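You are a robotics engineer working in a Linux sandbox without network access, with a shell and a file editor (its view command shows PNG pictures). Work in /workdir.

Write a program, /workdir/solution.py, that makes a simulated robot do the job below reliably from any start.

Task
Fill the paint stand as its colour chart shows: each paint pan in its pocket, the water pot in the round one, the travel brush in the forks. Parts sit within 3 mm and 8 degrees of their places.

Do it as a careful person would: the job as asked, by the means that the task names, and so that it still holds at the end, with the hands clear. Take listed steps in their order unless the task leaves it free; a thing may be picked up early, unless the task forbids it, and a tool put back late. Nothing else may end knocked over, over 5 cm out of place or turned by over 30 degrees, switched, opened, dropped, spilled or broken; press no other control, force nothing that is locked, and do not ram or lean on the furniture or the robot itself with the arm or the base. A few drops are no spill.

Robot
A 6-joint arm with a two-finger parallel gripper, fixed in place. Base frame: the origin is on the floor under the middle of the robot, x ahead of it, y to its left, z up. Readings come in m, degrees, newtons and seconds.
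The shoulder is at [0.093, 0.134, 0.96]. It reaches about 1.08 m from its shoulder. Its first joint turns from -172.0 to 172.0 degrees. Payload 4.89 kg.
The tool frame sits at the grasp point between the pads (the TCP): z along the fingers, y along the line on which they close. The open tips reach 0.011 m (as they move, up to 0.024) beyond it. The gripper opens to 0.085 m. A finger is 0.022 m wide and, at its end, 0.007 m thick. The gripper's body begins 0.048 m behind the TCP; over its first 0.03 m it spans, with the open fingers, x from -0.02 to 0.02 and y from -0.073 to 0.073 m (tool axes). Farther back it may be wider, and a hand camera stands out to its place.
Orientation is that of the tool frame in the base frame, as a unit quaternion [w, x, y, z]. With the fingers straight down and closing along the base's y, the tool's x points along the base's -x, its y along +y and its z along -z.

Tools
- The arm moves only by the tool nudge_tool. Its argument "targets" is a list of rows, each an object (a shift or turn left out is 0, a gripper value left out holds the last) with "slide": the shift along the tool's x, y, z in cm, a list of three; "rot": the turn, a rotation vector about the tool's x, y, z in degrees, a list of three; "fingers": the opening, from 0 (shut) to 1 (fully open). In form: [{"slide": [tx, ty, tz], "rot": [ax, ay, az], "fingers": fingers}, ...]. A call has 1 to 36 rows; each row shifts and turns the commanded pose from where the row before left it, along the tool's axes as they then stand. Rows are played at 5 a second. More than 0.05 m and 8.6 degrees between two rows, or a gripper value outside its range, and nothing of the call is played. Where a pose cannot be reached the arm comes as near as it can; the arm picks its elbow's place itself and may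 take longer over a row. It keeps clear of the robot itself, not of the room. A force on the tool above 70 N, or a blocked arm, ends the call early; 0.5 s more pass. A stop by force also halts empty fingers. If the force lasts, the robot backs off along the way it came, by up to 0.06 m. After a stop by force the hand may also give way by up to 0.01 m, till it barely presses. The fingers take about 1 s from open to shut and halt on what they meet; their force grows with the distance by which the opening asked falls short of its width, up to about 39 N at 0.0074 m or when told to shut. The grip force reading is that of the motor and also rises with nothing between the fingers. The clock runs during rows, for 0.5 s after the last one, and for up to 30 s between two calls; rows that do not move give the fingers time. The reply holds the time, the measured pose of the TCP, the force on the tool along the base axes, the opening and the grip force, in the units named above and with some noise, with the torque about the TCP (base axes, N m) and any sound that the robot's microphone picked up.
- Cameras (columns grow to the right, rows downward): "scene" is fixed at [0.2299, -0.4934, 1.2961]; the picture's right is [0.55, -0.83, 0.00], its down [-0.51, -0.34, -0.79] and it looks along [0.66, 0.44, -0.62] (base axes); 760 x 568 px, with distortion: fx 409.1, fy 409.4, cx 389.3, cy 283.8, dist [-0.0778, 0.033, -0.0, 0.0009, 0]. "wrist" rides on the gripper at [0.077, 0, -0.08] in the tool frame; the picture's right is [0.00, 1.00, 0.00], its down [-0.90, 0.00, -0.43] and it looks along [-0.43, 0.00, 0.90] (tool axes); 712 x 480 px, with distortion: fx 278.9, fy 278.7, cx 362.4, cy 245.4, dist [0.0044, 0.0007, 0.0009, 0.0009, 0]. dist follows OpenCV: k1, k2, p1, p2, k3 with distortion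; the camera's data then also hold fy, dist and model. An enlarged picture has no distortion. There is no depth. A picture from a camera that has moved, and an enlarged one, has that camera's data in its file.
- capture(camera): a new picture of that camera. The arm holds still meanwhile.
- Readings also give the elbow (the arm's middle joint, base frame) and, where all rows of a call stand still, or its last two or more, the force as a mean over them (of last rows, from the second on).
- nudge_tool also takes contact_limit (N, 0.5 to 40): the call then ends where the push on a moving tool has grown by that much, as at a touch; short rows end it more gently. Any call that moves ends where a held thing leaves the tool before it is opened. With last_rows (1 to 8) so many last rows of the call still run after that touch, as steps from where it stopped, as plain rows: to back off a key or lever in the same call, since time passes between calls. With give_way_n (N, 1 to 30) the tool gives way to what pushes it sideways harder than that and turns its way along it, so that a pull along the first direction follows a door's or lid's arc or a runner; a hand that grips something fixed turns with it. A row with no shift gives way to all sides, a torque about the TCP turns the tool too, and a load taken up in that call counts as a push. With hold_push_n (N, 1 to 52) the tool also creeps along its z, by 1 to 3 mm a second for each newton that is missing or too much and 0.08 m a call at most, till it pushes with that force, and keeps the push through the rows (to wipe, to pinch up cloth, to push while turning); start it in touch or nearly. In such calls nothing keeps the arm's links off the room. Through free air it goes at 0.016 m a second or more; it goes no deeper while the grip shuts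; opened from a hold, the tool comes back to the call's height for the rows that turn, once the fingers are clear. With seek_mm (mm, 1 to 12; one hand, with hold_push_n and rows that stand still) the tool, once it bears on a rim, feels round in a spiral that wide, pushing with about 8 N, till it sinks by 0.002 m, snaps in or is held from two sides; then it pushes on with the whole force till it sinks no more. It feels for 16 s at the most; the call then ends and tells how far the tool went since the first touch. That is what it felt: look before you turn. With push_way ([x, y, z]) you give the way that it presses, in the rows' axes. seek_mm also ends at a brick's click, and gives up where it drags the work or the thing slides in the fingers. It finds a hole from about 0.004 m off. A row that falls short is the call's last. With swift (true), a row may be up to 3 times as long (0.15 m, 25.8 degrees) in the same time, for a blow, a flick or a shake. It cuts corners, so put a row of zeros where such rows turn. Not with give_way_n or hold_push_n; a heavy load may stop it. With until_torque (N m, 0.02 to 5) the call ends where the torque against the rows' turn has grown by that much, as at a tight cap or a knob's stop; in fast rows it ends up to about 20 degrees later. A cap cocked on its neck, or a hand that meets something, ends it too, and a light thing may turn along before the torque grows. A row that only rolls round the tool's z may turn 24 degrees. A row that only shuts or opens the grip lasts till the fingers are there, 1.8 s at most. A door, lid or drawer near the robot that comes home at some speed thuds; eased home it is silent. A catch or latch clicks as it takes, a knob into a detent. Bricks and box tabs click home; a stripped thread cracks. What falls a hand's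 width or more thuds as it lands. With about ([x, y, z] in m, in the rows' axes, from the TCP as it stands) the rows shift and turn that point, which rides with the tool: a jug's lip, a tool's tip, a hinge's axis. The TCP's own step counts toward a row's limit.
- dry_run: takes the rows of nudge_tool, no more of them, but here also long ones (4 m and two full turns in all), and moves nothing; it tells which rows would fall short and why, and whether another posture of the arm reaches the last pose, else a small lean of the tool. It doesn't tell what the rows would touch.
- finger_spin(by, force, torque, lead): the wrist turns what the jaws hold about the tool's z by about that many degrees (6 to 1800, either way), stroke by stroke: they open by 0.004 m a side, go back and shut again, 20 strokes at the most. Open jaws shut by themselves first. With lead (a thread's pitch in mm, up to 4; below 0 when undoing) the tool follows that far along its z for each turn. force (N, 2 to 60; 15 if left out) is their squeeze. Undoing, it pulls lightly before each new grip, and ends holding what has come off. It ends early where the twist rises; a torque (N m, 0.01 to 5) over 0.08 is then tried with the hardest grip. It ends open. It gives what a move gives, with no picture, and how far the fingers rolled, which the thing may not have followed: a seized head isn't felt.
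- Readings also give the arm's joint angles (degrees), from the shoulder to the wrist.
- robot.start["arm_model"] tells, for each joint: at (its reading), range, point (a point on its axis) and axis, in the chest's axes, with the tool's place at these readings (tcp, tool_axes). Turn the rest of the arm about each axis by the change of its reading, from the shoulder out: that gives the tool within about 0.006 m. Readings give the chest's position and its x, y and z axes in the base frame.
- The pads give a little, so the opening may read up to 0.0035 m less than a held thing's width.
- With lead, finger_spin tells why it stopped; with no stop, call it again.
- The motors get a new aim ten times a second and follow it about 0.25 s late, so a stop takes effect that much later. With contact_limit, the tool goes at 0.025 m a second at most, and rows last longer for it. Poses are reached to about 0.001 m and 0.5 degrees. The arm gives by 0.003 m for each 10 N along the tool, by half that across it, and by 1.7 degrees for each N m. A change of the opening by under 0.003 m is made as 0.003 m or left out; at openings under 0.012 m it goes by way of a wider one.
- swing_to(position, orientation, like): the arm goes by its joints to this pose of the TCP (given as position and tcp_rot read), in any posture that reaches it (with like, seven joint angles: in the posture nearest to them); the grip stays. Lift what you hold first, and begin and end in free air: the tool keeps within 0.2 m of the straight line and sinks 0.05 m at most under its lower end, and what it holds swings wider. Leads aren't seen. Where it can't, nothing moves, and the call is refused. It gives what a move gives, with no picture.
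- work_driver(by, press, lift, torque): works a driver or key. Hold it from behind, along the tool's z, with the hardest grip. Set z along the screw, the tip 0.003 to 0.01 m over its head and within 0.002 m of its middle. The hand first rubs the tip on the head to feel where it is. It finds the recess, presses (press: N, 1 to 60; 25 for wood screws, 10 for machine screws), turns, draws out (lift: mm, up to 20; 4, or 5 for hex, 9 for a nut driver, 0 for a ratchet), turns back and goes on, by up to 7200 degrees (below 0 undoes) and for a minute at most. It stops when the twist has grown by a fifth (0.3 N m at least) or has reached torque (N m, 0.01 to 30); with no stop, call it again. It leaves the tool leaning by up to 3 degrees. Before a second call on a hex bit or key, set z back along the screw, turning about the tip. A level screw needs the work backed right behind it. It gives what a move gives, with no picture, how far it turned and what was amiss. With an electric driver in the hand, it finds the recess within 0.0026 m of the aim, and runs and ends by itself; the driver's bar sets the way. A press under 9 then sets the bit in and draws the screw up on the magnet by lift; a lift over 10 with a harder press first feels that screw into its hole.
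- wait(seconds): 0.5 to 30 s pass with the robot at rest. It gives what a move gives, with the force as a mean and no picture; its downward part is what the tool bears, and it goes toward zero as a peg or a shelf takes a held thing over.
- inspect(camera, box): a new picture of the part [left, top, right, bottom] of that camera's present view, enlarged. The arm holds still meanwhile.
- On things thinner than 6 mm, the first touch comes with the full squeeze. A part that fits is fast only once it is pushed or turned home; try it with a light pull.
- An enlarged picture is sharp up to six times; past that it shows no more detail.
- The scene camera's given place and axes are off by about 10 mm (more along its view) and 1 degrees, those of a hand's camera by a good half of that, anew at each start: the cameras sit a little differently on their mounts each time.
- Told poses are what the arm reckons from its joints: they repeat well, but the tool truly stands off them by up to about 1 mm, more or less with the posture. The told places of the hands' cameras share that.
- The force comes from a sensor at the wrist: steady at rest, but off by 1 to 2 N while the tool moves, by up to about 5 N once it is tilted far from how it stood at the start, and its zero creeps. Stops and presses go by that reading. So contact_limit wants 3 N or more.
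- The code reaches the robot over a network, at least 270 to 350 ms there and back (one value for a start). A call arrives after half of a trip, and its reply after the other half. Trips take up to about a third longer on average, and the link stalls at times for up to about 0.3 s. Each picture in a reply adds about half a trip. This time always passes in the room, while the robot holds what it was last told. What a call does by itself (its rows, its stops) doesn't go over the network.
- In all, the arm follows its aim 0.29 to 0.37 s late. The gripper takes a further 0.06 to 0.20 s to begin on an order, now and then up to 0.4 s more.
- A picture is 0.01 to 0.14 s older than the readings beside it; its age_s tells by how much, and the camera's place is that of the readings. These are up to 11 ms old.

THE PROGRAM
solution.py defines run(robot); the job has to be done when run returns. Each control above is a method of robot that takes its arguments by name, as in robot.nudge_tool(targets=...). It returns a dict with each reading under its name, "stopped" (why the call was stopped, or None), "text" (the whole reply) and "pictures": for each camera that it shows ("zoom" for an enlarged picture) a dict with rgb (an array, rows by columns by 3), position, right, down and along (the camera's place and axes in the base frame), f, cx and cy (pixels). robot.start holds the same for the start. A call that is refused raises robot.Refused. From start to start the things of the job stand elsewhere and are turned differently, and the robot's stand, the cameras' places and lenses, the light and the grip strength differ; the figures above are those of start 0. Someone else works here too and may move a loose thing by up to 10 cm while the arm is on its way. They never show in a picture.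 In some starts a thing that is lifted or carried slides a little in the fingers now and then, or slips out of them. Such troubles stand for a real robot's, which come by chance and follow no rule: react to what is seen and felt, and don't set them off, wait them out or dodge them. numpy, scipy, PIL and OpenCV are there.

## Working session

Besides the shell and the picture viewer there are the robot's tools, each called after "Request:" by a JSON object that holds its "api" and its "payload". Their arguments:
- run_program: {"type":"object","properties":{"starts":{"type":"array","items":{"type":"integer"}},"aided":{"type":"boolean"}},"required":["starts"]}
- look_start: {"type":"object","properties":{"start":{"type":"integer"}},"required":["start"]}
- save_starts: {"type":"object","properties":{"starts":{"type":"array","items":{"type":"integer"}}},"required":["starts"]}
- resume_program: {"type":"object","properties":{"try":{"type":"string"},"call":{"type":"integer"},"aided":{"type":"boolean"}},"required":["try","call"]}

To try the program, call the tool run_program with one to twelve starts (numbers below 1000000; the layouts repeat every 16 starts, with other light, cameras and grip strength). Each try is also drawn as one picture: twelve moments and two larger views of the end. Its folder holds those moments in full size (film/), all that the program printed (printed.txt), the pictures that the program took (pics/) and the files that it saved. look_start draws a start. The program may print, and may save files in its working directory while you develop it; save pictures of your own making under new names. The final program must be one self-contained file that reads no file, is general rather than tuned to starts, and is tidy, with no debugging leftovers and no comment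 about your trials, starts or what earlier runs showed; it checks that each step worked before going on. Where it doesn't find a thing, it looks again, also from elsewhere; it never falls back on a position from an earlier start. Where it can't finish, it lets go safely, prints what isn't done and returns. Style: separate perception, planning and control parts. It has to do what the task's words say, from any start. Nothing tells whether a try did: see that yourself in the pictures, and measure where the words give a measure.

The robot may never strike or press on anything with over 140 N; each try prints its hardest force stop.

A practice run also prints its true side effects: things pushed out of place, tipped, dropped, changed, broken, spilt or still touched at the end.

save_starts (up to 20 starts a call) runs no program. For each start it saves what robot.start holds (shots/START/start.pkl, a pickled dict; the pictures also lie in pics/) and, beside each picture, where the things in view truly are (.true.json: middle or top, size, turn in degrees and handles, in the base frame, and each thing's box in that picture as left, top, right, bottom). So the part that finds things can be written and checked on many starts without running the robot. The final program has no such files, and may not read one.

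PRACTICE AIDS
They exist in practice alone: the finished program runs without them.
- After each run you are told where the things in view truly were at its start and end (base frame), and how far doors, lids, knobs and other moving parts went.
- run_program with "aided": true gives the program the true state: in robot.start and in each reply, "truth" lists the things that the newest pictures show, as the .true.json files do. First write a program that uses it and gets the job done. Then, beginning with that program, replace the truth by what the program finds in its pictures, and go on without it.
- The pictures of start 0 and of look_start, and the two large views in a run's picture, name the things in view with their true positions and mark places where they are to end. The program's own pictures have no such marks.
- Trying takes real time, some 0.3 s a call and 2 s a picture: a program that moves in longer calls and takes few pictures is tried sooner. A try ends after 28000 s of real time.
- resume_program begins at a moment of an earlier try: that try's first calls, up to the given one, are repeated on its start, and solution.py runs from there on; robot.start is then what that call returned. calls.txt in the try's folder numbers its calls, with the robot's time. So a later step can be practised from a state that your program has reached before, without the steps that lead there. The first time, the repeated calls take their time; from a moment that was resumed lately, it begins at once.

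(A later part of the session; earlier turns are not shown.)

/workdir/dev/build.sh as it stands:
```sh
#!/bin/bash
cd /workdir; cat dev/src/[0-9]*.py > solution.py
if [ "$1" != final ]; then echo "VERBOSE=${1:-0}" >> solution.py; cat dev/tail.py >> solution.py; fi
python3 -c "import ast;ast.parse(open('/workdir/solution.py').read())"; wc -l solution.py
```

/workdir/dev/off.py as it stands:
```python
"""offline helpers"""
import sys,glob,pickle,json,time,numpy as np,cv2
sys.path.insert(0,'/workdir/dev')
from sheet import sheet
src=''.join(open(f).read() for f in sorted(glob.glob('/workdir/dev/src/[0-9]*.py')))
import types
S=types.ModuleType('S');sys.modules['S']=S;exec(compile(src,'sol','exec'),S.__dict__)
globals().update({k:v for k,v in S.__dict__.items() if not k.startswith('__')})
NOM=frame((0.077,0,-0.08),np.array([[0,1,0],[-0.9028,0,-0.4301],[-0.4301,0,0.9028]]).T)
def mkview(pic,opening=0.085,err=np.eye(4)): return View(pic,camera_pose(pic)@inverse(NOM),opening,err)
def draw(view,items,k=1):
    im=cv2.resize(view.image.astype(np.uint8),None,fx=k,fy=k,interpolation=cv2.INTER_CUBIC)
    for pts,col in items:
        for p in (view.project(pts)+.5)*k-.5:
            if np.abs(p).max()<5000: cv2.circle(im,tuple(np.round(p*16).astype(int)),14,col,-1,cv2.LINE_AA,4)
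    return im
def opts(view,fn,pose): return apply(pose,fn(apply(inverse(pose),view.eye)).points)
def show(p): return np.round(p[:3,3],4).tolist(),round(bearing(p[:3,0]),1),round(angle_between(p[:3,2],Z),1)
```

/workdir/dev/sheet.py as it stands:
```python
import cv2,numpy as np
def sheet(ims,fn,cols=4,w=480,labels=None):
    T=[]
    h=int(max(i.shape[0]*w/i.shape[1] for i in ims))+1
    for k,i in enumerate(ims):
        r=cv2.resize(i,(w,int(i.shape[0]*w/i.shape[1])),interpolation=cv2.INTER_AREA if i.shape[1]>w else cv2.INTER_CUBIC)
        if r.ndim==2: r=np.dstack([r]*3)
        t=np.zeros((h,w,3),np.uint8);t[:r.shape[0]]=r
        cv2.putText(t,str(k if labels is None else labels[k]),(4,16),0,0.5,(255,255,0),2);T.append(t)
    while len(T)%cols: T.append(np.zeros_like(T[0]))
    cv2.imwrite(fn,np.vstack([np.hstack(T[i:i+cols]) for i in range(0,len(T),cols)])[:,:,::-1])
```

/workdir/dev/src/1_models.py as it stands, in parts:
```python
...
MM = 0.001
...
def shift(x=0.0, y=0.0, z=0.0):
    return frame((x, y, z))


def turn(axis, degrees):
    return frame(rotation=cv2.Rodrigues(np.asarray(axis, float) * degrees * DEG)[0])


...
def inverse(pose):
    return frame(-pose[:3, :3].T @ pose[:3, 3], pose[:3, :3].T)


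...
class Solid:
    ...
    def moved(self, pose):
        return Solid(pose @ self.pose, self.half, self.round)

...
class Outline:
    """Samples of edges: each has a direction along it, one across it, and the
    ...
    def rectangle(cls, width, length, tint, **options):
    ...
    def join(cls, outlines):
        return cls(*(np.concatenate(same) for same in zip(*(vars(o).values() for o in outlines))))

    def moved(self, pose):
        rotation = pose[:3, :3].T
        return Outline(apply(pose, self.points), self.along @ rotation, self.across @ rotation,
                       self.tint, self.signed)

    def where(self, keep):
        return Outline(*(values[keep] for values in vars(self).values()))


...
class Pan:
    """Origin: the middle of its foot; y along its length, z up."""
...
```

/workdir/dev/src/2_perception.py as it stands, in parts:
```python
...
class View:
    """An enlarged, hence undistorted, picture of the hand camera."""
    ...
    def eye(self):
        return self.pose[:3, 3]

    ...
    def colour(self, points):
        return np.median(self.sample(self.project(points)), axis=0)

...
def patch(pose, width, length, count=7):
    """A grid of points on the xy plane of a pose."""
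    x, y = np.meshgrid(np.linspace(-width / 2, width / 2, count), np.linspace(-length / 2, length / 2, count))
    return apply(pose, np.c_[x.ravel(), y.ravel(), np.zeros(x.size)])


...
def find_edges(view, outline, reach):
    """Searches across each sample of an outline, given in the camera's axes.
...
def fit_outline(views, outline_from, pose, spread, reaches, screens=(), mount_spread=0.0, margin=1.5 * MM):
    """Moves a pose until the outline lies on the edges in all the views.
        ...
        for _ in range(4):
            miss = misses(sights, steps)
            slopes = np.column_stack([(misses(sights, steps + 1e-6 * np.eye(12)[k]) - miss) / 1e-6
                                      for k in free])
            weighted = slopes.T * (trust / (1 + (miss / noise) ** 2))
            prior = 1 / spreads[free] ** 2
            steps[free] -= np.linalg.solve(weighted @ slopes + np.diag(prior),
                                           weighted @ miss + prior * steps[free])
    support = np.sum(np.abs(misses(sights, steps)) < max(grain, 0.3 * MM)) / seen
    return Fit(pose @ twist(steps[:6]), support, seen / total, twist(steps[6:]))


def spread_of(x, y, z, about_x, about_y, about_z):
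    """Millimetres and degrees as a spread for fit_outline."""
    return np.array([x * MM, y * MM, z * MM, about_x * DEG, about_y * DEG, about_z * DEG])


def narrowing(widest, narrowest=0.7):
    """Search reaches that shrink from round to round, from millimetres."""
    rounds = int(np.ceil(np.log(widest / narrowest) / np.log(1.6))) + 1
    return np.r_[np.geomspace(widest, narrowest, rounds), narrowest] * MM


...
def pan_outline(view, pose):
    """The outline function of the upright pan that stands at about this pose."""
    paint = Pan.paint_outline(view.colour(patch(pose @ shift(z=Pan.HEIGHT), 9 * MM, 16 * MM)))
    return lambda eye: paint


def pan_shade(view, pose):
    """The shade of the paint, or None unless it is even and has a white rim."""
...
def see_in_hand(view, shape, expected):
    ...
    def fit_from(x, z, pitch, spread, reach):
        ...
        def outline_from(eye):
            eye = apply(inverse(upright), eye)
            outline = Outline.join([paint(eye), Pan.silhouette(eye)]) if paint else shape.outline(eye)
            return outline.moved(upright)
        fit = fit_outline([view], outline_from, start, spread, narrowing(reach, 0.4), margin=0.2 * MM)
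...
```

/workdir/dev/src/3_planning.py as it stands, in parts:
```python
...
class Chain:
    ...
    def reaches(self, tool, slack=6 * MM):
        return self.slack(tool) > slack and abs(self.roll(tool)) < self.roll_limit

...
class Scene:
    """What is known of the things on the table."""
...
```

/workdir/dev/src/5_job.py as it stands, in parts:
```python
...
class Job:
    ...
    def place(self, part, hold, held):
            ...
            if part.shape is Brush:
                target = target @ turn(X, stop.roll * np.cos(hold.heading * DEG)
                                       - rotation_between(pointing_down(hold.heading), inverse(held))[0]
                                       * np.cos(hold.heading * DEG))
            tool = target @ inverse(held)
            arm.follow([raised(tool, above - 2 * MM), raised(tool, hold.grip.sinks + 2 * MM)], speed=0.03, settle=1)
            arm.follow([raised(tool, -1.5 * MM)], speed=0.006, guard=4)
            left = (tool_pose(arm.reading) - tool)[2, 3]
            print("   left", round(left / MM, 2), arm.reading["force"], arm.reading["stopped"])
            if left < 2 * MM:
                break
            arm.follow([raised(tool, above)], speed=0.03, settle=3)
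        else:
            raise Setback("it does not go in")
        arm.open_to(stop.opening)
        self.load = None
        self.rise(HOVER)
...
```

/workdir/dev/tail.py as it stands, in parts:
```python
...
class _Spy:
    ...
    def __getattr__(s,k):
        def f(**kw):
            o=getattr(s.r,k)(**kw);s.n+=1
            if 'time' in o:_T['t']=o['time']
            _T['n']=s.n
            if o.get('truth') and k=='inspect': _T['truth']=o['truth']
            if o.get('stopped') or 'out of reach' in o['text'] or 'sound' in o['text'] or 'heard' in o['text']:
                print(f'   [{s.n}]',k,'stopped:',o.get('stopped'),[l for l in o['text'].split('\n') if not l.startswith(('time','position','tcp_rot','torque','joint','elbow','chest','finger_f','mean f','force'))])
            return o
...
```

View /workdir/runs/008_start1/film.png

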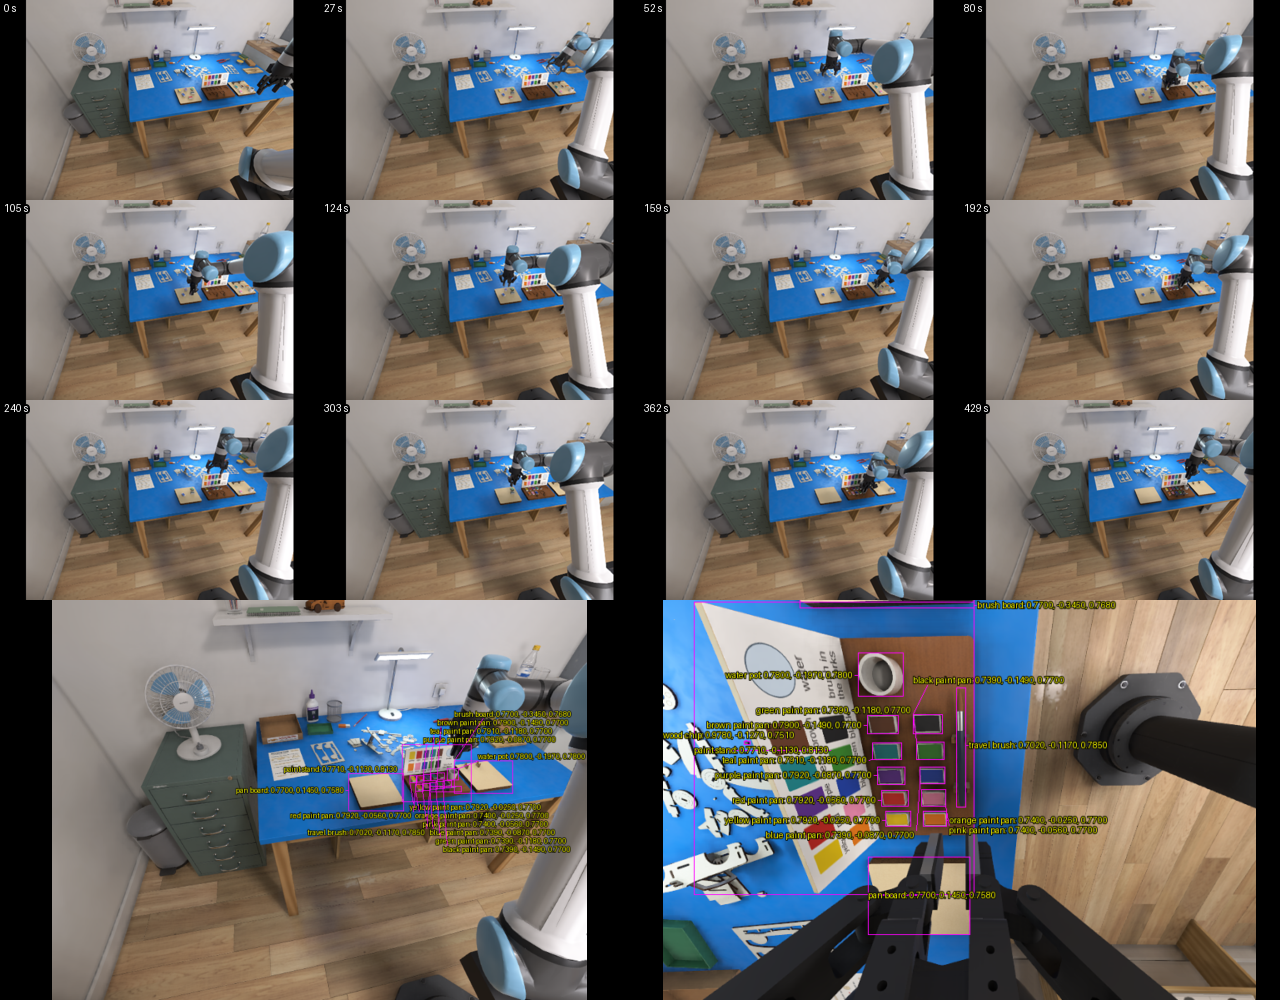

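```bash
cd /workdir; ls start0 start0/pics; python3 -c "
import json
j=json.load(open('shots/1/pics/000_wrist.true.json'))
print({k:v for k,v in j.items() if k!='things'})
for t in j['things']:
    if t['name'] in('paint stand','travel brush','brush board','water pot'): print(t)
"; ls runs/008_start1/pics | head -5; sed -n 18,36p runs/008_start1/calls.txt | cut -c1-200
```

```text
start0:
pics

start0/pics:
000_scene.json
000_scene.png
000_wrist.json
000_wrist.png
{'time_s': 0.0}
{'name': 'paint stand', 'centre': [0.771, -0.113, 0.813], 'size': [0.236, 0.168, 0.127], 'yaw': -90.0, 'tilt': 0, 'foot_top_z': [0.75, 0.877], 'box': [288, 327, 425, 454]}
{'name': 'water pot', 'centre': [0.712, -0.389, 0.782], 'size': [0.036, 0.036, 0.032], 'yaw': -90.0, 'tilt': 0, 'foot_top_z': [0.766, 0.798]}
{'name': 'travel brush', 'centre': [0.828, -0.346, 0.782], 'size': [0.134, 0.009, 0.009], 'yaw': -90.0, 'tilt': 6, 'foot_top_z': [0.778, 0.787], 'box': [228, 392, 270, 398]}
000_scene.json
000_scene.png
000_wrist.json
000_wrist.png
004_zoom.json
18 58.0 s nudge_tool
19 58.3 s inspect
20 62.5 s nudge_tool
21 68.2 s nudge_tool
22 68.5 s inspect
23 70.0 s nudge_tool
24 72.5 s nudge_tool
25 74.3 s nudge_tool
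26 76.4 s nudge_tool
27 80.3 s nudge_tool
28 80.6 s inspect
29 81.1 s inspect
30 83.1 s nudge_tool
31 85.9 s nudge_tool
32 87.4 s nudge_tool
33 89.6 s nudge_tool
34 89.9 s inspect
35 92.0 s nudge_tool
36 96.5 s nudge_tool
```

View /workdir/start0/pics/000_wrist.png

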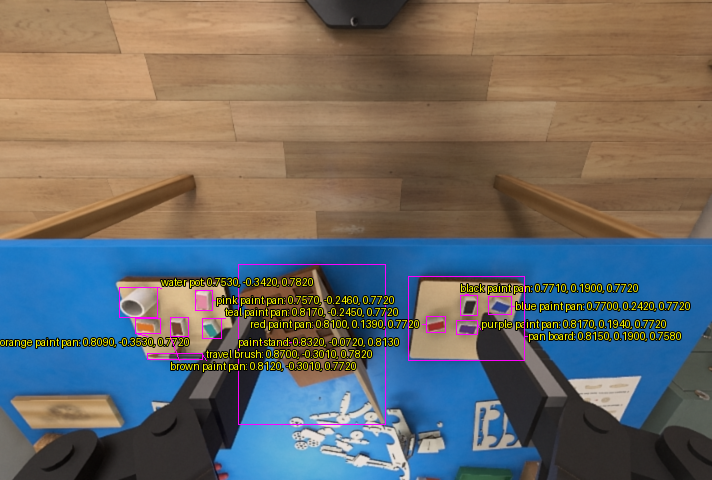

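```bash
cd /workdir/dev; cat >> off.py <<'E'
import os
def load(run):
    d=glob.glob(f'/workdir/runs/{run}*')[0]
    L=pickle.load(open(d+'/log.pkl','rb'));P=sorted(glob.glob(d+'/pics/*_zoom.png'),key=lambda f:int(os.path.basename(f).split('_')[0]))
    def view(i):
        e=L[i];t=e['told']
        pic=dict(rgb=cv2.imread(P[i])[...,::-1],f=e['focal'],cx=e['centre'][0],cy=e['centre'][1],position=t[:3,3],right=t[:3,0],down=t[:3,1],along=t[:3,2])
        return View(pic,e['tool'],e['opening'],e['err'])
    def scene(i):
        s=L[i]['scene'];sc=Scene(s['stand'],[p['shade'] for p in s['parts'][:10]]);sc.table=s['table'];sc.boards=s['boards']
        for p,q in zip(sc.parts,s['parts']): p.pose=q['pose'];p.seated=q['seated']
        return sc
    return L,view,scene
def save(im,name='/tmp/a.png'): cv2.imwrite(name,np.ascontiguousarray(im[...,::-1]).astype(np.uint8))
def grid(ims,c=2,w=640):
    ims=[cv2.resize(i.astype(np.uint8),(w,int(w*481/712)),interpolation=cv2.INTER_AREA) for i in ims]
    ims+=[np.zeros_like(ims[0])]*(-len(ims)%c)
    return np.vstack([np.hstack(ims[k:k+c]) for k in range(0,len(ims),c)])
E
cat > t4.py <<'E'
from off import *
L,view,scene=load('008')
ims=[]
for i,k in ((32,5),(45,8)):
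    v=view(i);sc=scene(i);pose=sc.stand@sc.parts[k].seat
    f=fit_outline([v],pan_outline(v,pose),pose,spread_of(2,2,0,0,0,3),narrowing(1.5),margin=0.)
    print(f.support,f.seen,pan_shade(v,f.pose))
    ims+=[view(i-2).image,draw(v,[(opts(v,pan_outline(v,pose),f.pose),(255,0,255))])]
save(grid(ims))
E
python3 t4.py
```

```text
0.7333333333333333 1.0 [0.4952854  0.34061444 0.42444754]
0.7 1.0 [ 0.37293568 -0.33524346  0.21319124]
```

View /tmp/a.png

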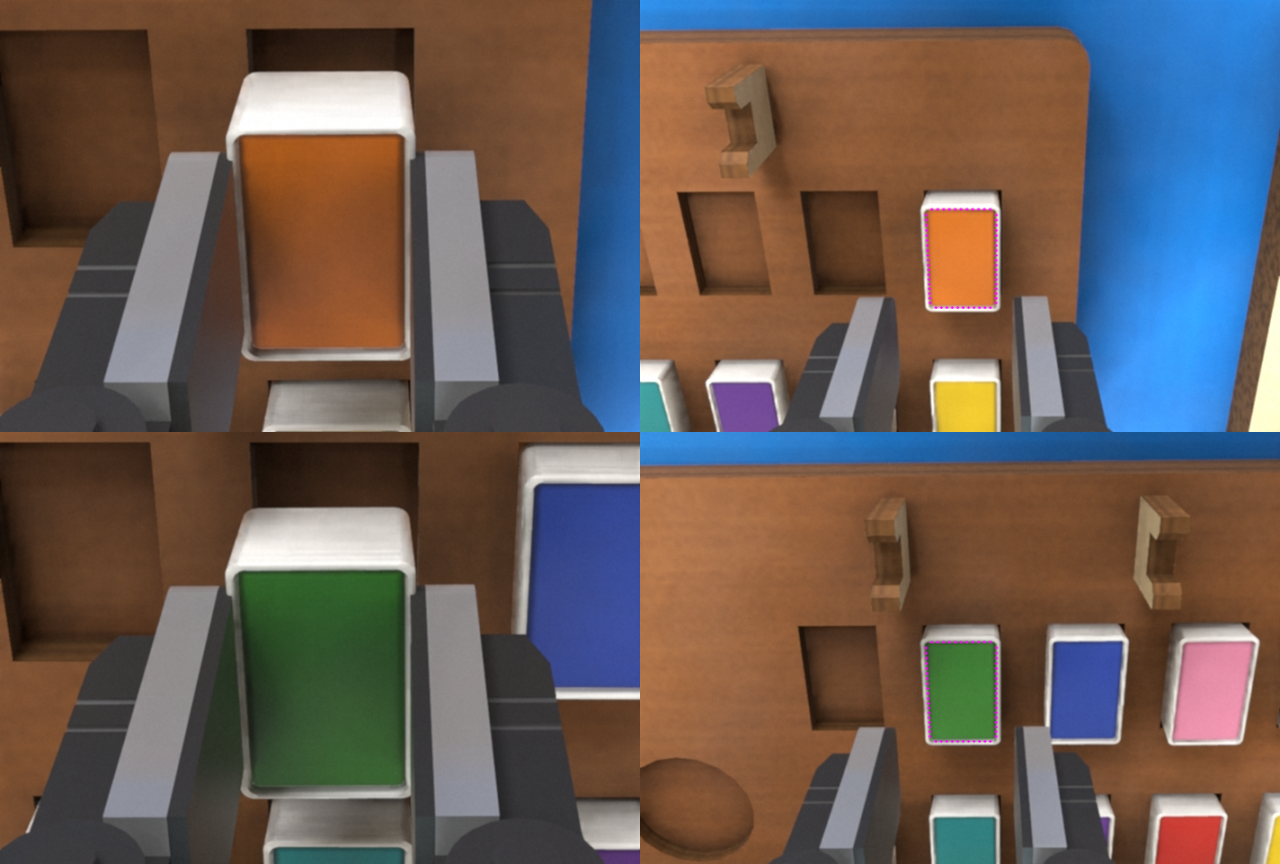

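```bash
cd /workdir/dev; cat > t4.py <<'E'
from off import *
L,view,scene=load('008')
hands=[i for i,e in enumerate(L) if e['notes'] and e['notes'][0][1]=='Pan']
def paint(colour,eye,W,Ln,rec):
    tint = np.maximum(1.15 * max(colour.max(), 150) - colour, 0)
    e=Outline.rectangle(W*MM,Ln*MM,tint/tint.sum(),spacing=1.5*MM).moved(shift(z=Pan.HEIGHT))
    near=np.sum((eye-e.points)*e.across,axis=1)>0
    return Outline.join([e.where(near),e.where(~near).moved(shift(z=-rec*MM))])
import itertools
for k,i in enumerate(hands):
    out=[]
    for j in (i,i+2):
        v=view(j);sc=scene(j)
        pose=L[i]['notes'][0][3] if j==i else sc.stand@sc.parts[k].seat
        col=v.colour(patch(pose@shift(z=Pan.HEIGHT),.009,.016))
        if j!=i: pose=fit_outline([v],lambda e:paint(col,e,17,28,.6),pose,spread_of(2,2,0,0,0,3),narrowing(1.5),margin=0.).pose
        loc=inverse(v.pose)@pose;eye=inverse(loc)[:3,3]
        if eye[1]<0: pose=pose@turn(Z,180);loc=inverse(v.pose)@pose;eye=inverse(loc)[:3,3]
        o=paint(col,eye,17,28,0)
        edge,nrm,found=find_edges(v,o.moved(loc),1.2*MM)
        # offsets on the plane
        rays=np.c_[(edge-v.centre)/v.focal,np.ones(len(edge))]@inverse(loc)[:3,:3].T
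        P=eye+rays*(Pan.HEIGHT-eye[2])/rays[:,2:]
        r=[np.median(np.sum(P*o.across,axis=1)[found&(o.across@a>.9)])*1e3 for a in (X,-X,Y,-Y)]
        out.append((np.round([r[0]+r[1],r[2]+r[3]],2).tolist(),np.round(eye*1e3).tolist()))
    print(k,out)
E
python3 t4.py
```

```text
0 [([16.72, 28.0], [7.0, 88.0, 120.0]), ([17.35, 28.35], [6.0, 88.0, 155.0])]
1 [([16.73, 28.29], [7.0, 86.0, 121.0]), ([17.27, 28.28], [8.0, 86.0, 157.0])]
2 [([16.65, 27.98], [8.0, 88.0, 120.0]), ([17.26, 27.88], [7.0, 88.0, 155.0])]
3 [([16.64, 28.05], [7.0, 89.0, 119.0]), ([17.27, 27.61], [8.0, 88.0, 156.0])]
4 [([16.72, 27.99], [8.0, 87.0, 120.0]), ([17.16, 27.54], [7.0, 87.0, 156.0])]
5 [([16.74, 28.07], [8.0, 82.0, 124.0]), ([17.41, 28.19], [7.0, 82.0, 159.0])]
6 [([16.73, 28.03], [8.0, 82.0, 125.0]), ([17.27, 28.16], [8.0, 82.0, 160.0])]
7 [([16.74, 28.07], [8.0, 82.0, 125.0]), ([17.22, 28.07], [8.0, 82.0, 160.0])]
8 [([16.74, 28.03], [8.0, 81.0, 125.0]), ([17.37, 28.48], [7.0, 81.0, 161.0])]
9 [([16.72, 28.18], [7.0, 83.0, 124.0]), ([17.3, 27.5], [8.0, 83.0, 160.0])]
```

```bash
cd /workdir; python3 - <<'E'
p='dev/src/2_perception.py';s=open(p).read()
s=s.replace("< max(grain, 0.3 * MM)) / seen","< max(grain, 0.65 * reaches[-1], 0.3 * MM)) / seen")
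open(p,'w').write(s)
p='dev/tail.py';s=open(p).read()
a=s.index("            if o.get('stopped') or");b=s.index("            return o")
s=s[:a]+"""            ls=[l for l in o['text'].split('\\n') if k!='inspect' and not l.startswith(('time','position','tcp_rot','torque','joint','elbow','chest','finger_f','mean f','force','gripper_w')) and 'as much as was asked' not in l]
            if ls: print(f'   [{s.n}]',k,ls,'width',o.get('gripper_width'))
"""+s[b:]
open(p,'w').write(s)
p='dev/src/5_job.py';s=open(p).read()
s=s.replace('arm.reading["force"], arm.reading["stopped"])','arm.reading["force"], bool(arm.reading["stopped"]))')
open(p,'w').write(s)
E
dev/build.sh 0
```

```text
1485 solution.py
```

Request:
{"api": "run_program", "payload": {"starts": [0,2,3,4,5,6], "aided": true}}

```text
start 0: the program ran to its end; ended at 14 s after 5 calls; force stops 0; side effects: none; picture: runs/009_start0/film.png
truly, at the start (base frame, m): paint stand middle [0.832, -0.072, 0.813], turned 20.0 degrees; yellow paint pan middle [0.866, 0.24, 0.772], turned -84.0 degrees; orange paint pan middle [0.809, -0.353, 0.772], turned -11.0 degrees; red paint pan middle [0.81, 0.139, 0.772], turned -163.0 degrees; pink paint pan middle [0.757, -0.246, 0.772], turned -101.0 degrees; purple paint pan middle [0.817, 0.194, 0.772], turned 173.0 degrees; blue paint pan middle [0.77, 0.242, 0.772], turned -22.0 degrees; teal paint pan middle [0.817, -0.245, 0.772], turned -76.0 degrees; green paint pan middle [0.823, 0.245, 0.772], turned -4.0 degrees; brown paint pan middle [0.812, -0.301, 0.772], turned -96.0 degrees; black paint pan middle [0.771, 0.19, 0.772], turned -92.0 degrees; water pot middle [0.753, -0.342, 0.782], turned -91.0 degrees; travel brush middle [0.87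, -0.301, 0.782], turned -91.0 degrees; pan board middle [0.815, 0.19, 0.758], turned -92.0 degrees
truly, at the end (base frame, m): paint stand middle [0.832, -0.072, 0.813], turned 20.0 degrees; yellow paint pan middle [0.866, 0.24, 0.772], turned -84.0 degrees; orange paint pan middle [0.809, -0.353, 0.772], turned -11.0 degrees; red paint pan middle [0.81, 0.139, 0.772], turned -163.0 degrees; pink paint pan middle [0.757, -0.246, 0.772], turned -101.0 degrees; purple paint pan middle [0.817, 0.194, 0.772], turned 173.0 degrees; blue paint pan middle [0.77, 0.242, 0.772], turned -22.0 degrees; teal paint pan middle [0.817, -0.245, 0.772], turned -76.0 degrees; green paint pan middle [0.823, 0.245, 0.772], turned -4.0 degrees; brown paint pan middle [0.812, -0.301, 0.772], turned -96.0 degrees; black paint pan middle [0.771, 0.19, 0.772], turned -92.0 degrees; water pot middle [0.753, -0.342, 0.782], turned -91.0 degrees; travel brush middle [0.87, -0.301, 0.782], turned -91.0 degrees; brush board middle [0.812, -0.299, 0.768], turned -91.0 degrees; wood chip middle [1.028, -0.076, 0.751], turned -102.0 degrees; front bumper middle [1.043, -0.023, 0.751], turned -12.0 degrees
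CRASH
seated 0 real s 9 pics 2

start 2: the program ran to its end; ended at 15 s after 5 calls; force stops 0; side effects: none; picture: runs/009_start2/film.png
truly, at the start (base frame, m): paint stand middle [0.849, -0.035, 0.813], turned 13.0 degrees; yellow paint pan middle [0.87, 0.297, 0.772], turned -82.0 degrees; orange paint pan middle [0.846, -0.298, 0.772], turned 13.0 degrees; red paint pan middle [0.82, 0.207, 0.772], turned 164.0 degrees; pink paint pan middle [0.739, -0.228, 0.772], turned -85.0 degrees; purple paint pan middle [0.87, 0.245, 0.772], turned -105.0 degrees; blue paint pan middle [0.774, 0.295, 0.772], turned -20.0 degrees; teal paint pan middle [0.807, -0.219, 0.772], turned -139.0 degrees; green paint pan middle [0.778, 0.218, 0.772], turned 94.0 degrees; brown paint pan middle [0.807, -0.266, 0.772], turned -80.0 degrees; black paint pan middle [0.822, 0.267, 0.772], turned -135.0 degrees; water pot middle [0.762, -0.322, 0.782], turned -75.0 degrees; travel brush middle [0.863, -0.25, 0.782], turned -75.0 degrees
truly, at the end (base frame, m): paint stand middle [0.849, -0.035, 0.813], turned 13.0 degrees; yellow paint pan middle [0.87, 0.297, 0.772], turned -82.0 degrees; orange paint pan middle [0.846, -0.298, 0.772], turned 13.0 degrees; red paint pan middle [0.82, 0.207, 0.772], turned 164.0 degrees; pink paint pan middle [0.739, -0.228, 0.772], turned -85.0 degrees; purple paint pan middle [0.87, 0.245, 0.772], turned -105.0 degrees; blue paint pan middle [0.774, 0.295, 0.772], turned -20.0 degrees; teal paint pan middle [0.807, -0.219, 0.772], turned -139.0 degrees; green paint pan middle [0.778, 0.218, 0.772], turned 94.0 degrees; brown paint pan middle [0.807, -0.266, 0.772], turned -80.0 degrees; black paint pan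 middle [0.822, 0.267, 0.772], turned -135.0 degrees; water pot middle [0.762, -0.322, 0.782], turned -75.0 degrees; travel brush middle [0.863, -0.25, 0.782], turned -75.0 degrees; brush board middle [0.807, -0.264, 0.768], turned -75.0 degrees; wood chip middle [1.028, -0.026, 0.751], turned -102.0 degrees; front bumper middle [1.043, 0.027, 0.751], turned -12.0 degrees
CRASH
seated 0 real s 9 pics 2

start 3: the program ran to its end; ended at 34 s after 11 calls; force stops 0; side effects: none; picture: runs/009_start3/film.png
truly, at the start (base frame, m): paint stand middle [0.774, 0.007, 0.813], turned -161.0 degrees; yellow paint pan middle [0.82, 0.297, 0.772], turned -82.0 degrees; orange paint pan middle [0.744, -0.302, 0.772], turned -10.0 degrees; red paint pan middle [0.738, 0.189, 0.772], turned -76.0 degrees; pink paint pan middle [0.69, -0.196, 0.772], turned -100.0 degrees; purple paint pan middle [0.82, 0.245, 0.772], turned -105.0 degrees; blue paint pan middle [0.724, 0.295, 0.772], turned -20.0 degrees; teal paint pan middle [0.75, -0.194, 0.772], turned -75.0 degrees; green paint pan middle [0.769, 0.287, 0.772], turned -52.0 degrees; brown paint pan middle [0.737, -0.257, 0.772], turned 177.0 degrees; black paint pan middle [0.771, 0.23, 0.772], turned 110.0 degrees; water pot middle [0.688, -0.292, 0.782], turned -90.0 degrees; travel brush middle [0.804, -0.249, 0.782], turned -90.0 degrees
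truly, at the end (base frame, m): paint stand middle [0.774, 0.007, 0.813], turned -161.0 degrees; yellow paint pan middle [0.82, 0.297, 0.772], turned -82.0 degrees; orange paint pan middle [0.744, -0.302, 0.772], turned -10.0 degrees; red paint pan middle [0.738, 0.189, 0.772], turned -76.0 degrees; pink paint pan middle [0.69, -0.196, 0.772], turned -100.0 degrees; purple paint pan middle [0.82, 0.245, 0.772], turned -105.0 degrees; blue paint pan middle [0.724, 0.295, 0.772], turned -20.0 degrees; teal paint pan middle [0.75, -0.194, 0.772], turned -75.0 degrees; green paint pan middle [0.769, 0.287, 0.772], turned -52.0 degrees; brown paint pan middle [0.737, -0.257, 0.772], turned 177.0 degrees; black paint pan middle [0.771, 0.23, 0.772], turned 110.0 degrees; water pot middle [0.688, -0.292, 0.782], turned -90.0 degrees; travel brush middle [0.804, -0.249, 0.782], turned -90.0 degrees; pan board middle [0.77, 0.245, 0.758], turned -90.0 degrees; wood chip middle [0.978, -0.027, 0.751], turned -102.0 degrees; front bumper middle [0.993, 0.027, 0.751], turned -12.0 degrees
CRASH
seated 0 real s 23 pics 5

start 4: the program ran to its end; ended at 135 s after 55 calls; force stops 0; side effects: palette red is still touched; picture: runs/009_start4/film.png
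truly, at the start (base frame, m): paint stand middle [0.92, -0.058, 0.813], turned 80.0 degrees; yellow paint pan middle [0.919, 0.231, 0.772], turned -85.0 degrees; orange paint pan middle [0.86, -0.341, 0.772], turned -97.0 degrees; red paint pan middle [0.87, 0.2, 0.772], turned -42.0 degrees; pink paint pan middle [0.808, -0.245, 0.772], turned -109.0 degrees; purple paint pan middle [0.92, 0.195, 0.772], turned -105.0 degrees; blue paint pan middle [0.856, 0.25, 0.772], turned 142.0 degrees; teal paint pan middle [0.868, -0.252, 0.772], turned -84.0 degrees; green paint pan middle [0.895, 0.138, 0.772], turned -73.0 degrees; brown paint pan middle [0.855, -0.307, 0.772], turned -104.0 degrees; black paint pan middle [0.826, 0.193, 0.772], turned -90.0 degrees; water pot middle [0.791, -0.339, 0.782], turned -99.0 degrees; travel brush middle [0.913, -0.315, 0.782], turned -99.0 degrees
truly, at the end (base frame, m): paint stand middle [0.92, -0.058, 0.813], turned 80.0 degrees; yellow paint pan middle [0.885, -0.141, 0.77], turned 80.0 degrees; orange paint pan middle [0.86, -0.341, 0.772], turned -97.0 degrees; pink paint pan middle [0.808, -0.245, 0.772], turned -109.0 degrees; blue paint pan middle [0.856, 0.25, 0.772], turned 142.0 degrees; teal paint pan middle [0.868, -0.252, 0.772], turned -84.0 degrees; green paint pan middle [0.895, 0.138, 0.772], turned -73.0 degrees; brown paint pan middle [0.855, -0.307, 0.772], turned -104.0 degrees; black paint pan middle [0.826, 0.193, 0.772], turned -90.0 degrees; water pot middle [0.791, -0.339, 0.782], turned -99.0 degrees; travel brush middle [0.913, -0.315, 0.782], turned -99.0 degrees; brush board middle [0.855, -0.305, 0.768], turned -99.0 degrees; front bumper middle [1.093, -0.023, 0.751], turned -12.0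 degrees; axle bar middle [1.133, -0.07, 0.751], turned -80.0 degrees; rear bumper middle [1.117, 0.01, 0.751], turned -49.0 degrees; spoked wheel middle [1.154, -0.132, 0.751], turned 6.0 degrees
CRASH
seated 1 real s 99 pics 19

start 5: the program ran to its end; ended at 518 s after 229 calls; force stops 0; side effects: none; picture: runs/009_start5/film.png
truly, at the start (base frame, m): paint stand middle [0.796, 0.046, 0.815], turned 160.0 degrees; yellow paint pan middle [0.775, 0.245, 0.772], turned 9.0 degrees; orange paint pan middle [0.788, -0.25, 0.772], turned -88.0 degrees; red paint pan middle [0.722, 0.241, 0.772], turned 5.0 degrees; pink paint pan middle [0.714, -0.143, 0.772], turned -100.0 degrees; purple paint pan middle [0.82, 0.295, 0.772], turned -105.0 degrees; blue paint pan middle [0.721, 0.319, 0.772], turned -130.0 degrees; teal paint pan middle [0.774, -0.141, 0.772], turned -75.0 degrees; green paint pan middle [0.818, 0.241, 0.772], turned -65.0 degrees; brown paint pan middle [0.77, -0.197, 0.772], turned -95.0 degrees; black paint pan middle [0.775, 0.315, 0.772], turned 180.0 degrees; water pot middle [0.712, -0.239, 0.782], turned -90.0 degrees; travel brush middle [0.828, -0.196, 0.782], turned -90.0 degrees; pan board middle [0.77, 0.295, 0.758], turned -90.0 degrees
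truly, at the end (base frame, m): paint stand middle [0.796, 0.046, 0.815], turned 160.0 degrees; yellow paint pan middle [0.872, -0.001, 0.771], turned -20.0 degrees; orange paint pan middle [0.889, 0.047, 0.772], turned 160.0 degrees; red paint pan middle [0.843, 0.009, 0.771], turned 160.0 degrees; pink paint pan middle [0.861, 0.058, 0.772], turned 160.0 degrees; purple paint pan middle [0.814, 0.02, 0.771], turned 160.0 degrees; blue paint pan middle [0.831, 0.068, 0.772], turned 161.0 degrees; teal paint pan middle [0.784, 0.03, 0.771], turned 160.0 degrees; green paint pan middle [0.802, 0.079, 0.772], turned 160.0 degrees; brown paint pan middle [0.756, 0.041, 0.771], turned 160.0 degrees; black paint pan middle [0.772, 0.089, 0.772], turned -20.0 degrees; water pot middle [0.713, 0.066, 0.781], turned -129.0 degrees; travel brush middle [0.813, 0.114, 0.788], turned 160.0 degrees; front bumper middle [0.949, 0.08, 0.752], turned -7.0 degrees; rear bumper middle [1.017, 0.11, 0.751], turned -49.0 degrees; pan board middle [0.77, 0.295, 0.758], turned -90.0 degrees
seated 12 real s 409 pics 67

start 6: the program ran to its end; ended at 546 s after 252 calls; force stops 0; side effects: palette brush is still touched; picture: runs/009_start6/film.png
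truly, at the start (base frame, m): paint stand middle [0.738, 0.087, 0.813], turned 1.0 degrees; yellow paint pan middle [0.77, 0.347, 0.772], turned -82.0 degrees; orange paint pan middle [0.718, -0.249, 0.772], turned -10.0 degrees; red paint pan middle [0.672, 0.241, 0.772], turned 5.0 degrees; pink paint pan middle [0.664, -0.143, 0.772], turned -100.0 degrees; purple paint pan middle [0.77, 0.295, 0.772], turned -105.0 degrees; blue paint pan middle [0.721, 0.328, 0.772], turned -172.0 degrees; teal paint pan middle [0.724, -0.141, 0.772], turned -75.0 degrees; green paint pan middle [0.719, 0.255, 0.772], turned -25.0 degrees; brown paint pan middle [0.734, -0.19, 0.772], turned -30.0 degrees; black paint pan middle [0.676, 0.293, 0.772], turned -90.0 degrees; water pot middle [0.662, -0.239, 0.782], turned -90.0 degrees; travel brush middle [0.778, -0.196, 0.782], turned -90.0 degrees; brush board middle [0.72, -0.195, 0.768], turned -90.0 degrees
truly, at the end (base frame, m): paint stand middle [0.738, 0.087, 0.813], turned 2.0 degrees; yellow paint pan middle [0.65, 0.105, 0.77], turned 1.0 degrees; orange paint pan middle [0.652, 0.052, 0.77], turned -178.0 degrees; red paint pan middle [0.681, 0.106, 0.77], turned -178.0 degrees; pink paint pan middle [0.682, 0.053, 0.77], turned 2.0 degrees; purple paint pan middle [0.712, 0.106, 0.77], turned 1.0 degrees; blue paint pan middle [0.713, 0.054, 0.77], turned -178.0 degrees; teal paint pan middle [0.743, 0.107, 0.77], turned 2.0 degrees; green paint pan middle [0.745, 0.054, 0.77], turned -178.0 degrees; brown paint pan middle [0.774, 0.107, 0.77], turned 2.0 degrees; black paint pan middle [0.775, 0.055, 0.77], turned 1.0 degrees; water pot middle [0.822, 0.099, 0.78], turned 12.0 degrees; travel brush middle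 [0.747, 0.017, 0.803], turned 1.0 degrees; wood chip middle [0.928, 0.024, 0.751], turned -102.0 degrees; brush board middle [0.72, -0.195, 0.768], turned -90.0 degrees; axle bar middle [0.983, 0.03, 0.751], turned -80.0 degrees
CRASH
seated 11 real s 431 pics 74
```

```bash
cd /workdir; for s in 0 2 3 4; do echo == $s; tail -n 22 runs/009_start$s/log.txt | grep -v '^  File\|^    ' | cut -c1-330; done; echo == 5; grep -v "seat pan\|^placed" runs/009_start5/log.txt | cut -c1-200; echo == 6; grep -v "seat pan\|^placed\|^  File\|^    " runs/009_start6/log.txt | cut -c1-200
```

```text
== 0
ZeroDivisionError: division by zero
== 2
ZeroDivisionError: division by zero
== 3
ZeroDivisionError: division by zero
== 4
   [39] v14 in hand [-0.05, 0.02, 0.0] [0.1, -0.0, 0.0]
   left -1.11 [-0.5, 0.1, 1.6] False
   seat pan 1 of the back row [-0.5, -0.6, 0.0] 0.0 True
placed pan 1 of the back row
[45] t=107.3 pan 2 of the back row [869.2, 199.3, 765.8] yaw 137.9 tilt 0.0 hd -90 slide 3 pitch -6 roll 0 open 29 cost 0.9
pan 2 of the back row: it is not seen between the fingers
Traceback (most recent call last):
<run_path>.Setback: it is not seen between the fingers
== 5
calibrated 6 sup 0.96 [800.5, 60.0, 770.5] yaw 160.4 tilt 1.0 mount [-9.0, -0.3, -2.9] [0.3, 0.17, -0.07]
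[19] t=56.9 pan 1 of the back row [774.5, 244.8, 768.5] yaw 9.4 tilt 0.0 hd 90 slide 0 pitch -3 roll 0 open 29 cost 3.3
   [28] v10 in hand [-1.42, 0.07, 3.07] [0.2, -1.6, -0.1]
   left -0.64 [-0.1, -0.7, 3.6] False
[34] t=90.5 pan 2 of the back row [722.5, 241.9, 768.5] yaw 4.8 tilt 0.0 hd -90 slide 0 pitch -3 roll 0 open 29 cost 0.3
[37] t=100.1 pan 2 of the back row [779.6, 267.6, 768.5] yaw 5.0 tilt 0.0 hd -90 slide 0 pitch -3 roll 0 open 29 cost 0.3
   [46] v15 in hand [-2.47, 0.07, 3.79] [-0.0, -1.4, -0.2]
   left -1.15 [-0.9, -0.9, 2.9] False
[52] t=130.2 pan 3 of the back row [819.0, 294.8, 768.5] yaw 75.0 tilt 0.0 hd 90 slide 0 pitch -3 roll 0 open 29 cost 0.1
   [61] v19 in hand [-1.35, -0.04, 3.04] [0.2, -1.6, -0.1]
   left 3.55 [-0.1, -0.9, 1.2] True
   [66] v21 in hand [-0.03, -0.06, 0.04] [0.1, -0.1, -0.0]
   left -0.81 [-1.3, -1.4, 3.1] False
[72] t=168.1 pan 4 of the back row [773.2, -141.8, 768.5] yaw 104.9 tilt 0.0 hd 90 slide 0 pitch -3 roll 0 open 29 cost 0.1
   [82] v25 in hand [-2.72, -0.02, 3.37] [0.0, -1.4, -0.2]
   left -0.83 [-0.1, -1.9, 3.5] False
[88] t=207.1 pan 5 of the back row [768.3, -196.9, 768.5] yaw 85.0 tilt 0.0 hd 90 slide 0 pitch -3 roll 0 open 29 cost 0.1
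   [97] v29 in hand [0.08, -0.17, 0.58] [0.2, 0.4, -0.3]
   left 6.22 [-0.7, -1.1, 1.3] True
   [102] v31 in hand [-2.41, 0.05, 2.69] [0.1, -1.9, 0.2]
   left 3.91 [-0.8, -0.9, 1.2] True
   [107] v33 in hand [0.06, 0.0, -0.05] [0.0, 0.1, -0.0]
   left -0.74 [-0.5, -0.6, 2.0] False
[113] t=257.4 pan 1 of the front row [785.7, -249.6, 768.5] yaw 92.2 tilt 0.0 hd 90 slide 0 pitch 0 roll 0 open 29 cost 0.1
   [123] v37 in hand [-0.34, -0.2, 0.68] [0.1, -0.3, -0.4]
   left 1.71 [0.0, -0.9, 1.4] True
[129] t=295.7 pan 2 of the front row [713.8, -143.7, 768.5] yaw 79.9 tilt 0.0 hd 90 slide 0 pitch 0 roll 0 open 29 cost 0.0
   [138] v41 in hand [0.02, -0.29, 0.76] [0.1, -0.9, -0.4]
   left 2.29 [-0.4, -1.0, 1.5] True
   [143] v43 in hand [-0.47, 0.04, 0.58] [0.1, -0.2, -0.1]
   left 1.5 [-0.5, -1.2, 1.1] True
[149] t=339.0 pan 3 of the front row [721.1, 318.1, 768.5] yaw 49.8 tilt 0.0 hd 90 slide 0 pitch 0 roll 0 open 29 cost 0.2
   [158] v47 in hand [-1.03, -0.1, 1.75] [0.0, -1.6, -0.1]
   left 0.76 [-0.7, -0.9, 1.0] True
[164] t=368.5 pan 4 of the front row [816.6, 241.6, 768.5] yaw 114.9 tilt 0.0 hd 90 slide 0 pitch 0 roll 0 open 29 cost 0.1
   [173] v51 in hand [-1.6, -0.09, 2.0] [0.1, -1.3, -0.2]
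   left 0.69 [-0.8, -1.2, 0.6] True
[179] t=401.2 pan 5 of the front row [774.8, 313.0, 768.5] yaw -0.1 tilt 0.0 hd -90 slide 0 pitch 0 roll 0 open 29 cost 0.3
   [188] v55 in hand [-2.28, -0.07, 2.75] [-0.0, -5.7, -0.0]
   left 1.45 [-0.8, -1.2, 1.5] True
[194] t=437.0 the water pot [711.8, -239.0, 768.5] yaw 0.0 tilt 0.0 hd 140 slide 0 pitch 0 roll 0 open 46 cost 0.0
[197] t=445.7 the water pot [711.7, -239.7, 765.7] yaw 0.0 tilt 0.0 hd 140 slide 0 pitch 0 roll 0 open 46 cost 0.0
   [206] v60 in hand [-0.23, 0.05, 0.19] [-0.3, -0.5, -0.0]
   [207] stand step [-0.7, 0.0, 0.35] [-0.05, 0.06, -0.06]
   left -0.42 [-0.4, -1.1, 1.0] True
   seat the water pot [0.4, 0.0, -0.0] 0.0 True
[212] t=473.8 the travel brush [827.0, -176.3, 785.0] yaw -90.1 tilt 0.0 hd 0 slide 0 pitch 0 roll 0 open 19 cost 0.4
   [222] v64 in hand [-0.05, -0.08, 1.91] [-0.0, 0.8, -0.1]
   [223] stand step [0.39, 0.02, 1.09] [0.18, -0.06, 0.04]
   left -0.48 [-0.9, -1.0, 2.0] False
   seat the travel brush [0.1, -0.1, 0.0] 0.1 True
== 6
calibrated 6 sup 0.98 [738.7, 72.2, 769.0] yaw 1.5 tilt 0.1 mount [-1.9, -1.3, 2.5] [-0.17, -0.08, 0.17]
[28] t=70.8 pan 1 of the back row [769.1, 345.8, 767.6] yaw 98.1 tilt 0.0 hd 90 slide 0 pitch -3 roll 0 open 29 cost 0.0
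   [37] v14 in hand [0.66, -0.22, 4.99] [-0.0, 7.7, 0.2]
   left -0.09 [0.1, -0.8, 1.3] False
[43] t=103.9 pan 2 of the back row [671.4, 240.5, 767.6] yaw 5.1 tilt 0.0 hd 90 slide 0 pitch -3 roll 0 open 29 cost 0.3
   [54] v18 in hand [1.05, -0.18, 4.29] [-0.0, 8.1, 0.1]
   left 1.07 [-0.1, -0.2, 0.4] True
pan 2 of the back row: it does not sit in its place
[64] t=156.7 pan 3 of the back row [768.1, 295.0, 768.9] yaw 75.0 tilt 0.0 hd 90 slide 0 pitch -3 roll 0 open 29 cost 0.1
   [73] v23 in hand [-2.76, -0.14, 3.59] [-0.1, -1.4, -0.1]
   left -0.63 [0.2, 0.0, 3.0] False
[79] t=191.1 pan 4 of the back row [723.3, -141.3, 767.0] yaw 105.1 tilt 0.0 hd 90 slide 0 pitch -3 roll 0 open 29 cost 0.1
   [88] v27 in hand [-1.63, -0.13, 2.49] [-0.0, -1.2, 0.1]
   left -0.5 [-0.1, 0.6, 2.7] False
[94] t=220.4 pan 5 of the back row [733.0, -190.3, 767.0] yaw 150.0 tilt 0.0 hd 90 slide 0 pitch -3 roll 0 open 29 cost 0.3
   [103] v31 in hand [-2.53, -0.16, 3.0] [0.3, 5.5, -0.3]
   left 4.51 [-0.1, 0.1, -0.1] True
   [108] v33 in hand [2.1, 0.01, -1.31] [0.0, -3.4, 0.3]
   left -0.53 [0.7, 2.9, 2.2] False
[114] t=255.6 pan 1 of the front row [717.5, -249.5, 767.0] yaw 169.7 tilt 0.0 hd -90 slide 0 pitch 0 roll 0 open 29 cost 0.2
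   [123] v37 in hand [-0.46, -0.15, 0.53] [0.1, -1.1, 0.3]
   left 0.42 [0.2, -0.4, 0.6] True
[129] t=289.5 pan 2 of the front row [663.6, -143.2, 767.0] yaw 79.8 tilt 0.0 hd 90 slide 0 pitch 0 roll 0 open 29 cost 0.1
   [138] v41 in hand [-0.61, -0.13, 0.47] [0.1, -0.9, 0.2]
   left 0.9 [0.0, 0.7, 0.4] True
[144] t=319.4 pan 3 of the front row [720.6, 327.3, 767.8] yaw 8.5 tilt 0.0 hd -90 slide 0 pitch 0 roll 0 open 29 cost 0.3
   [153] v45 in hand [-0.89, -0.14, 0.41] [0.1, -0.6, 0.1]
   left 1.34 [0.7, -0.1, 0.7] True
[159] t=350.5 pan 4 of the front row [718.4, 255.6, 768.5] yaw 154.8 tilt 0.0 hd -90 slide 0 pitch 0 roll 0 open 29 cost 0.4
   [170] v49 in hand [-2.32, -0.08, 2.87] [0.1, -1.4, 0.1]
   left -0.37 [-0.3, 0.2, 3.6] False
[176] t=394.9 pan 5 of the front row [677.2, 293.5, 768.9] yaw 89.9 tilt 0.0 hd 90 slide 0 pitch 0 roll 0 open 29 cost 0.0
[179] t=404.3 pan 5 of the front row [674.7, 292.2, 767.9] yaw 89.9 tilt 0.0 hd 90 slide 0 pitch 0 roll 0 open 29 cost 0.0
pan 5 of the front row: the fingers did not close on it
[187] t=417.0 pan 5 of the front row [674.5, 292.3, 768.6] yaw 90.1 tilt 0.0 hd 90 slide 0 pitch 0 roll 0 open 29 cost 0.0
[194] t=427.3 pan 5 of the front row [757.9, 271.8, 764.6] yaw 88.6 tilt 0.0 hd 90 slide 0 pitch 0 roll 0 open 29 cost 0.0
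[197] t=434.5 pan 5 of the front row [756.1, 271.9, 768.5] yaw 88.6 tilt 0.0 hd 90 slide 0 pitch 0 roll 0 open 29 cost 0.0
   [206] v58 in hand [-0.16, -0.17, 0.73] [0.1, -0.3, 0.1]
   left 2.02 [0.8, 0.0, 0.3] True
   [211] v60 in hand [-4.97, -0.01, 2.39] [0.2, -9.1, 0.1]
   left 2.04 [0.4, 1.2, 0.4] True
   [216] v62 in hand [2.92, 0.04, 0.47] [-0.1, 8.6, -0.1]
   left 2.48 [0.4, 0.1, -0.3] True
   [221] v64 in hand [-0.01, 0.03, 0.01] [-0.1, 0.0, -0.0]
   left -0.63 [0.8, 0.5, 1.8] False
[227] t=486.6 the water pot [661.6, -238.7, 767.0] yaw 0.0 tilt 0.0 hd 140 slide 0 pitch 0 roll 0 open 46 cost 0.0
   [236] v68 in hand [-0.63, 0.03, 1.49] [-0.4, -0.5, -0.0]
   left -0.0 [0.1, 0.8, 2.8] False
   seat the water pot [0.1, 0.3, 0.0] 0.0 True
[242] t=517.9 the travel brush [777.6, -177.8, 783.5] yaw -89.8 tilt 0.0 hd 180 slide 0 pitch 0 roll 0 open 19 cost 0.2
   [251] v72 in hand [-1.51, -0.25, 1.75] [0.0, 0.2, 0.0]
the travel brush: the stand is not where it was
Traceback (most recent call last):
<run_path>.Setback: the stand is not where it was
```

```bash
cd /workdir/dev; cat > t4.py <<'E'
from off import *
ims=[]
for run,ids in (('009_start5',(15,29,31)),('009_start6',(14,23,60)),('009_start4',(18,))):
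    L,view,scene=load(run)
    for i in ids:
        v=view(i);n=L[i]['notes'][0];pose=n[3] if n[3] is not None else n[2]
        ims.append(draw(v,[(opts(v,pan_outline(v,pose),pose),(255,0,255)),(opts(v,Pan.silhouette,pose),(0,255,0))]))
L,view,scene=load('009_start6');ims.append(view(73).image);ims.append(view(72).image)
save(grid(ims,3,560))
E
python3 t4.py
```

```text
(no output)
```

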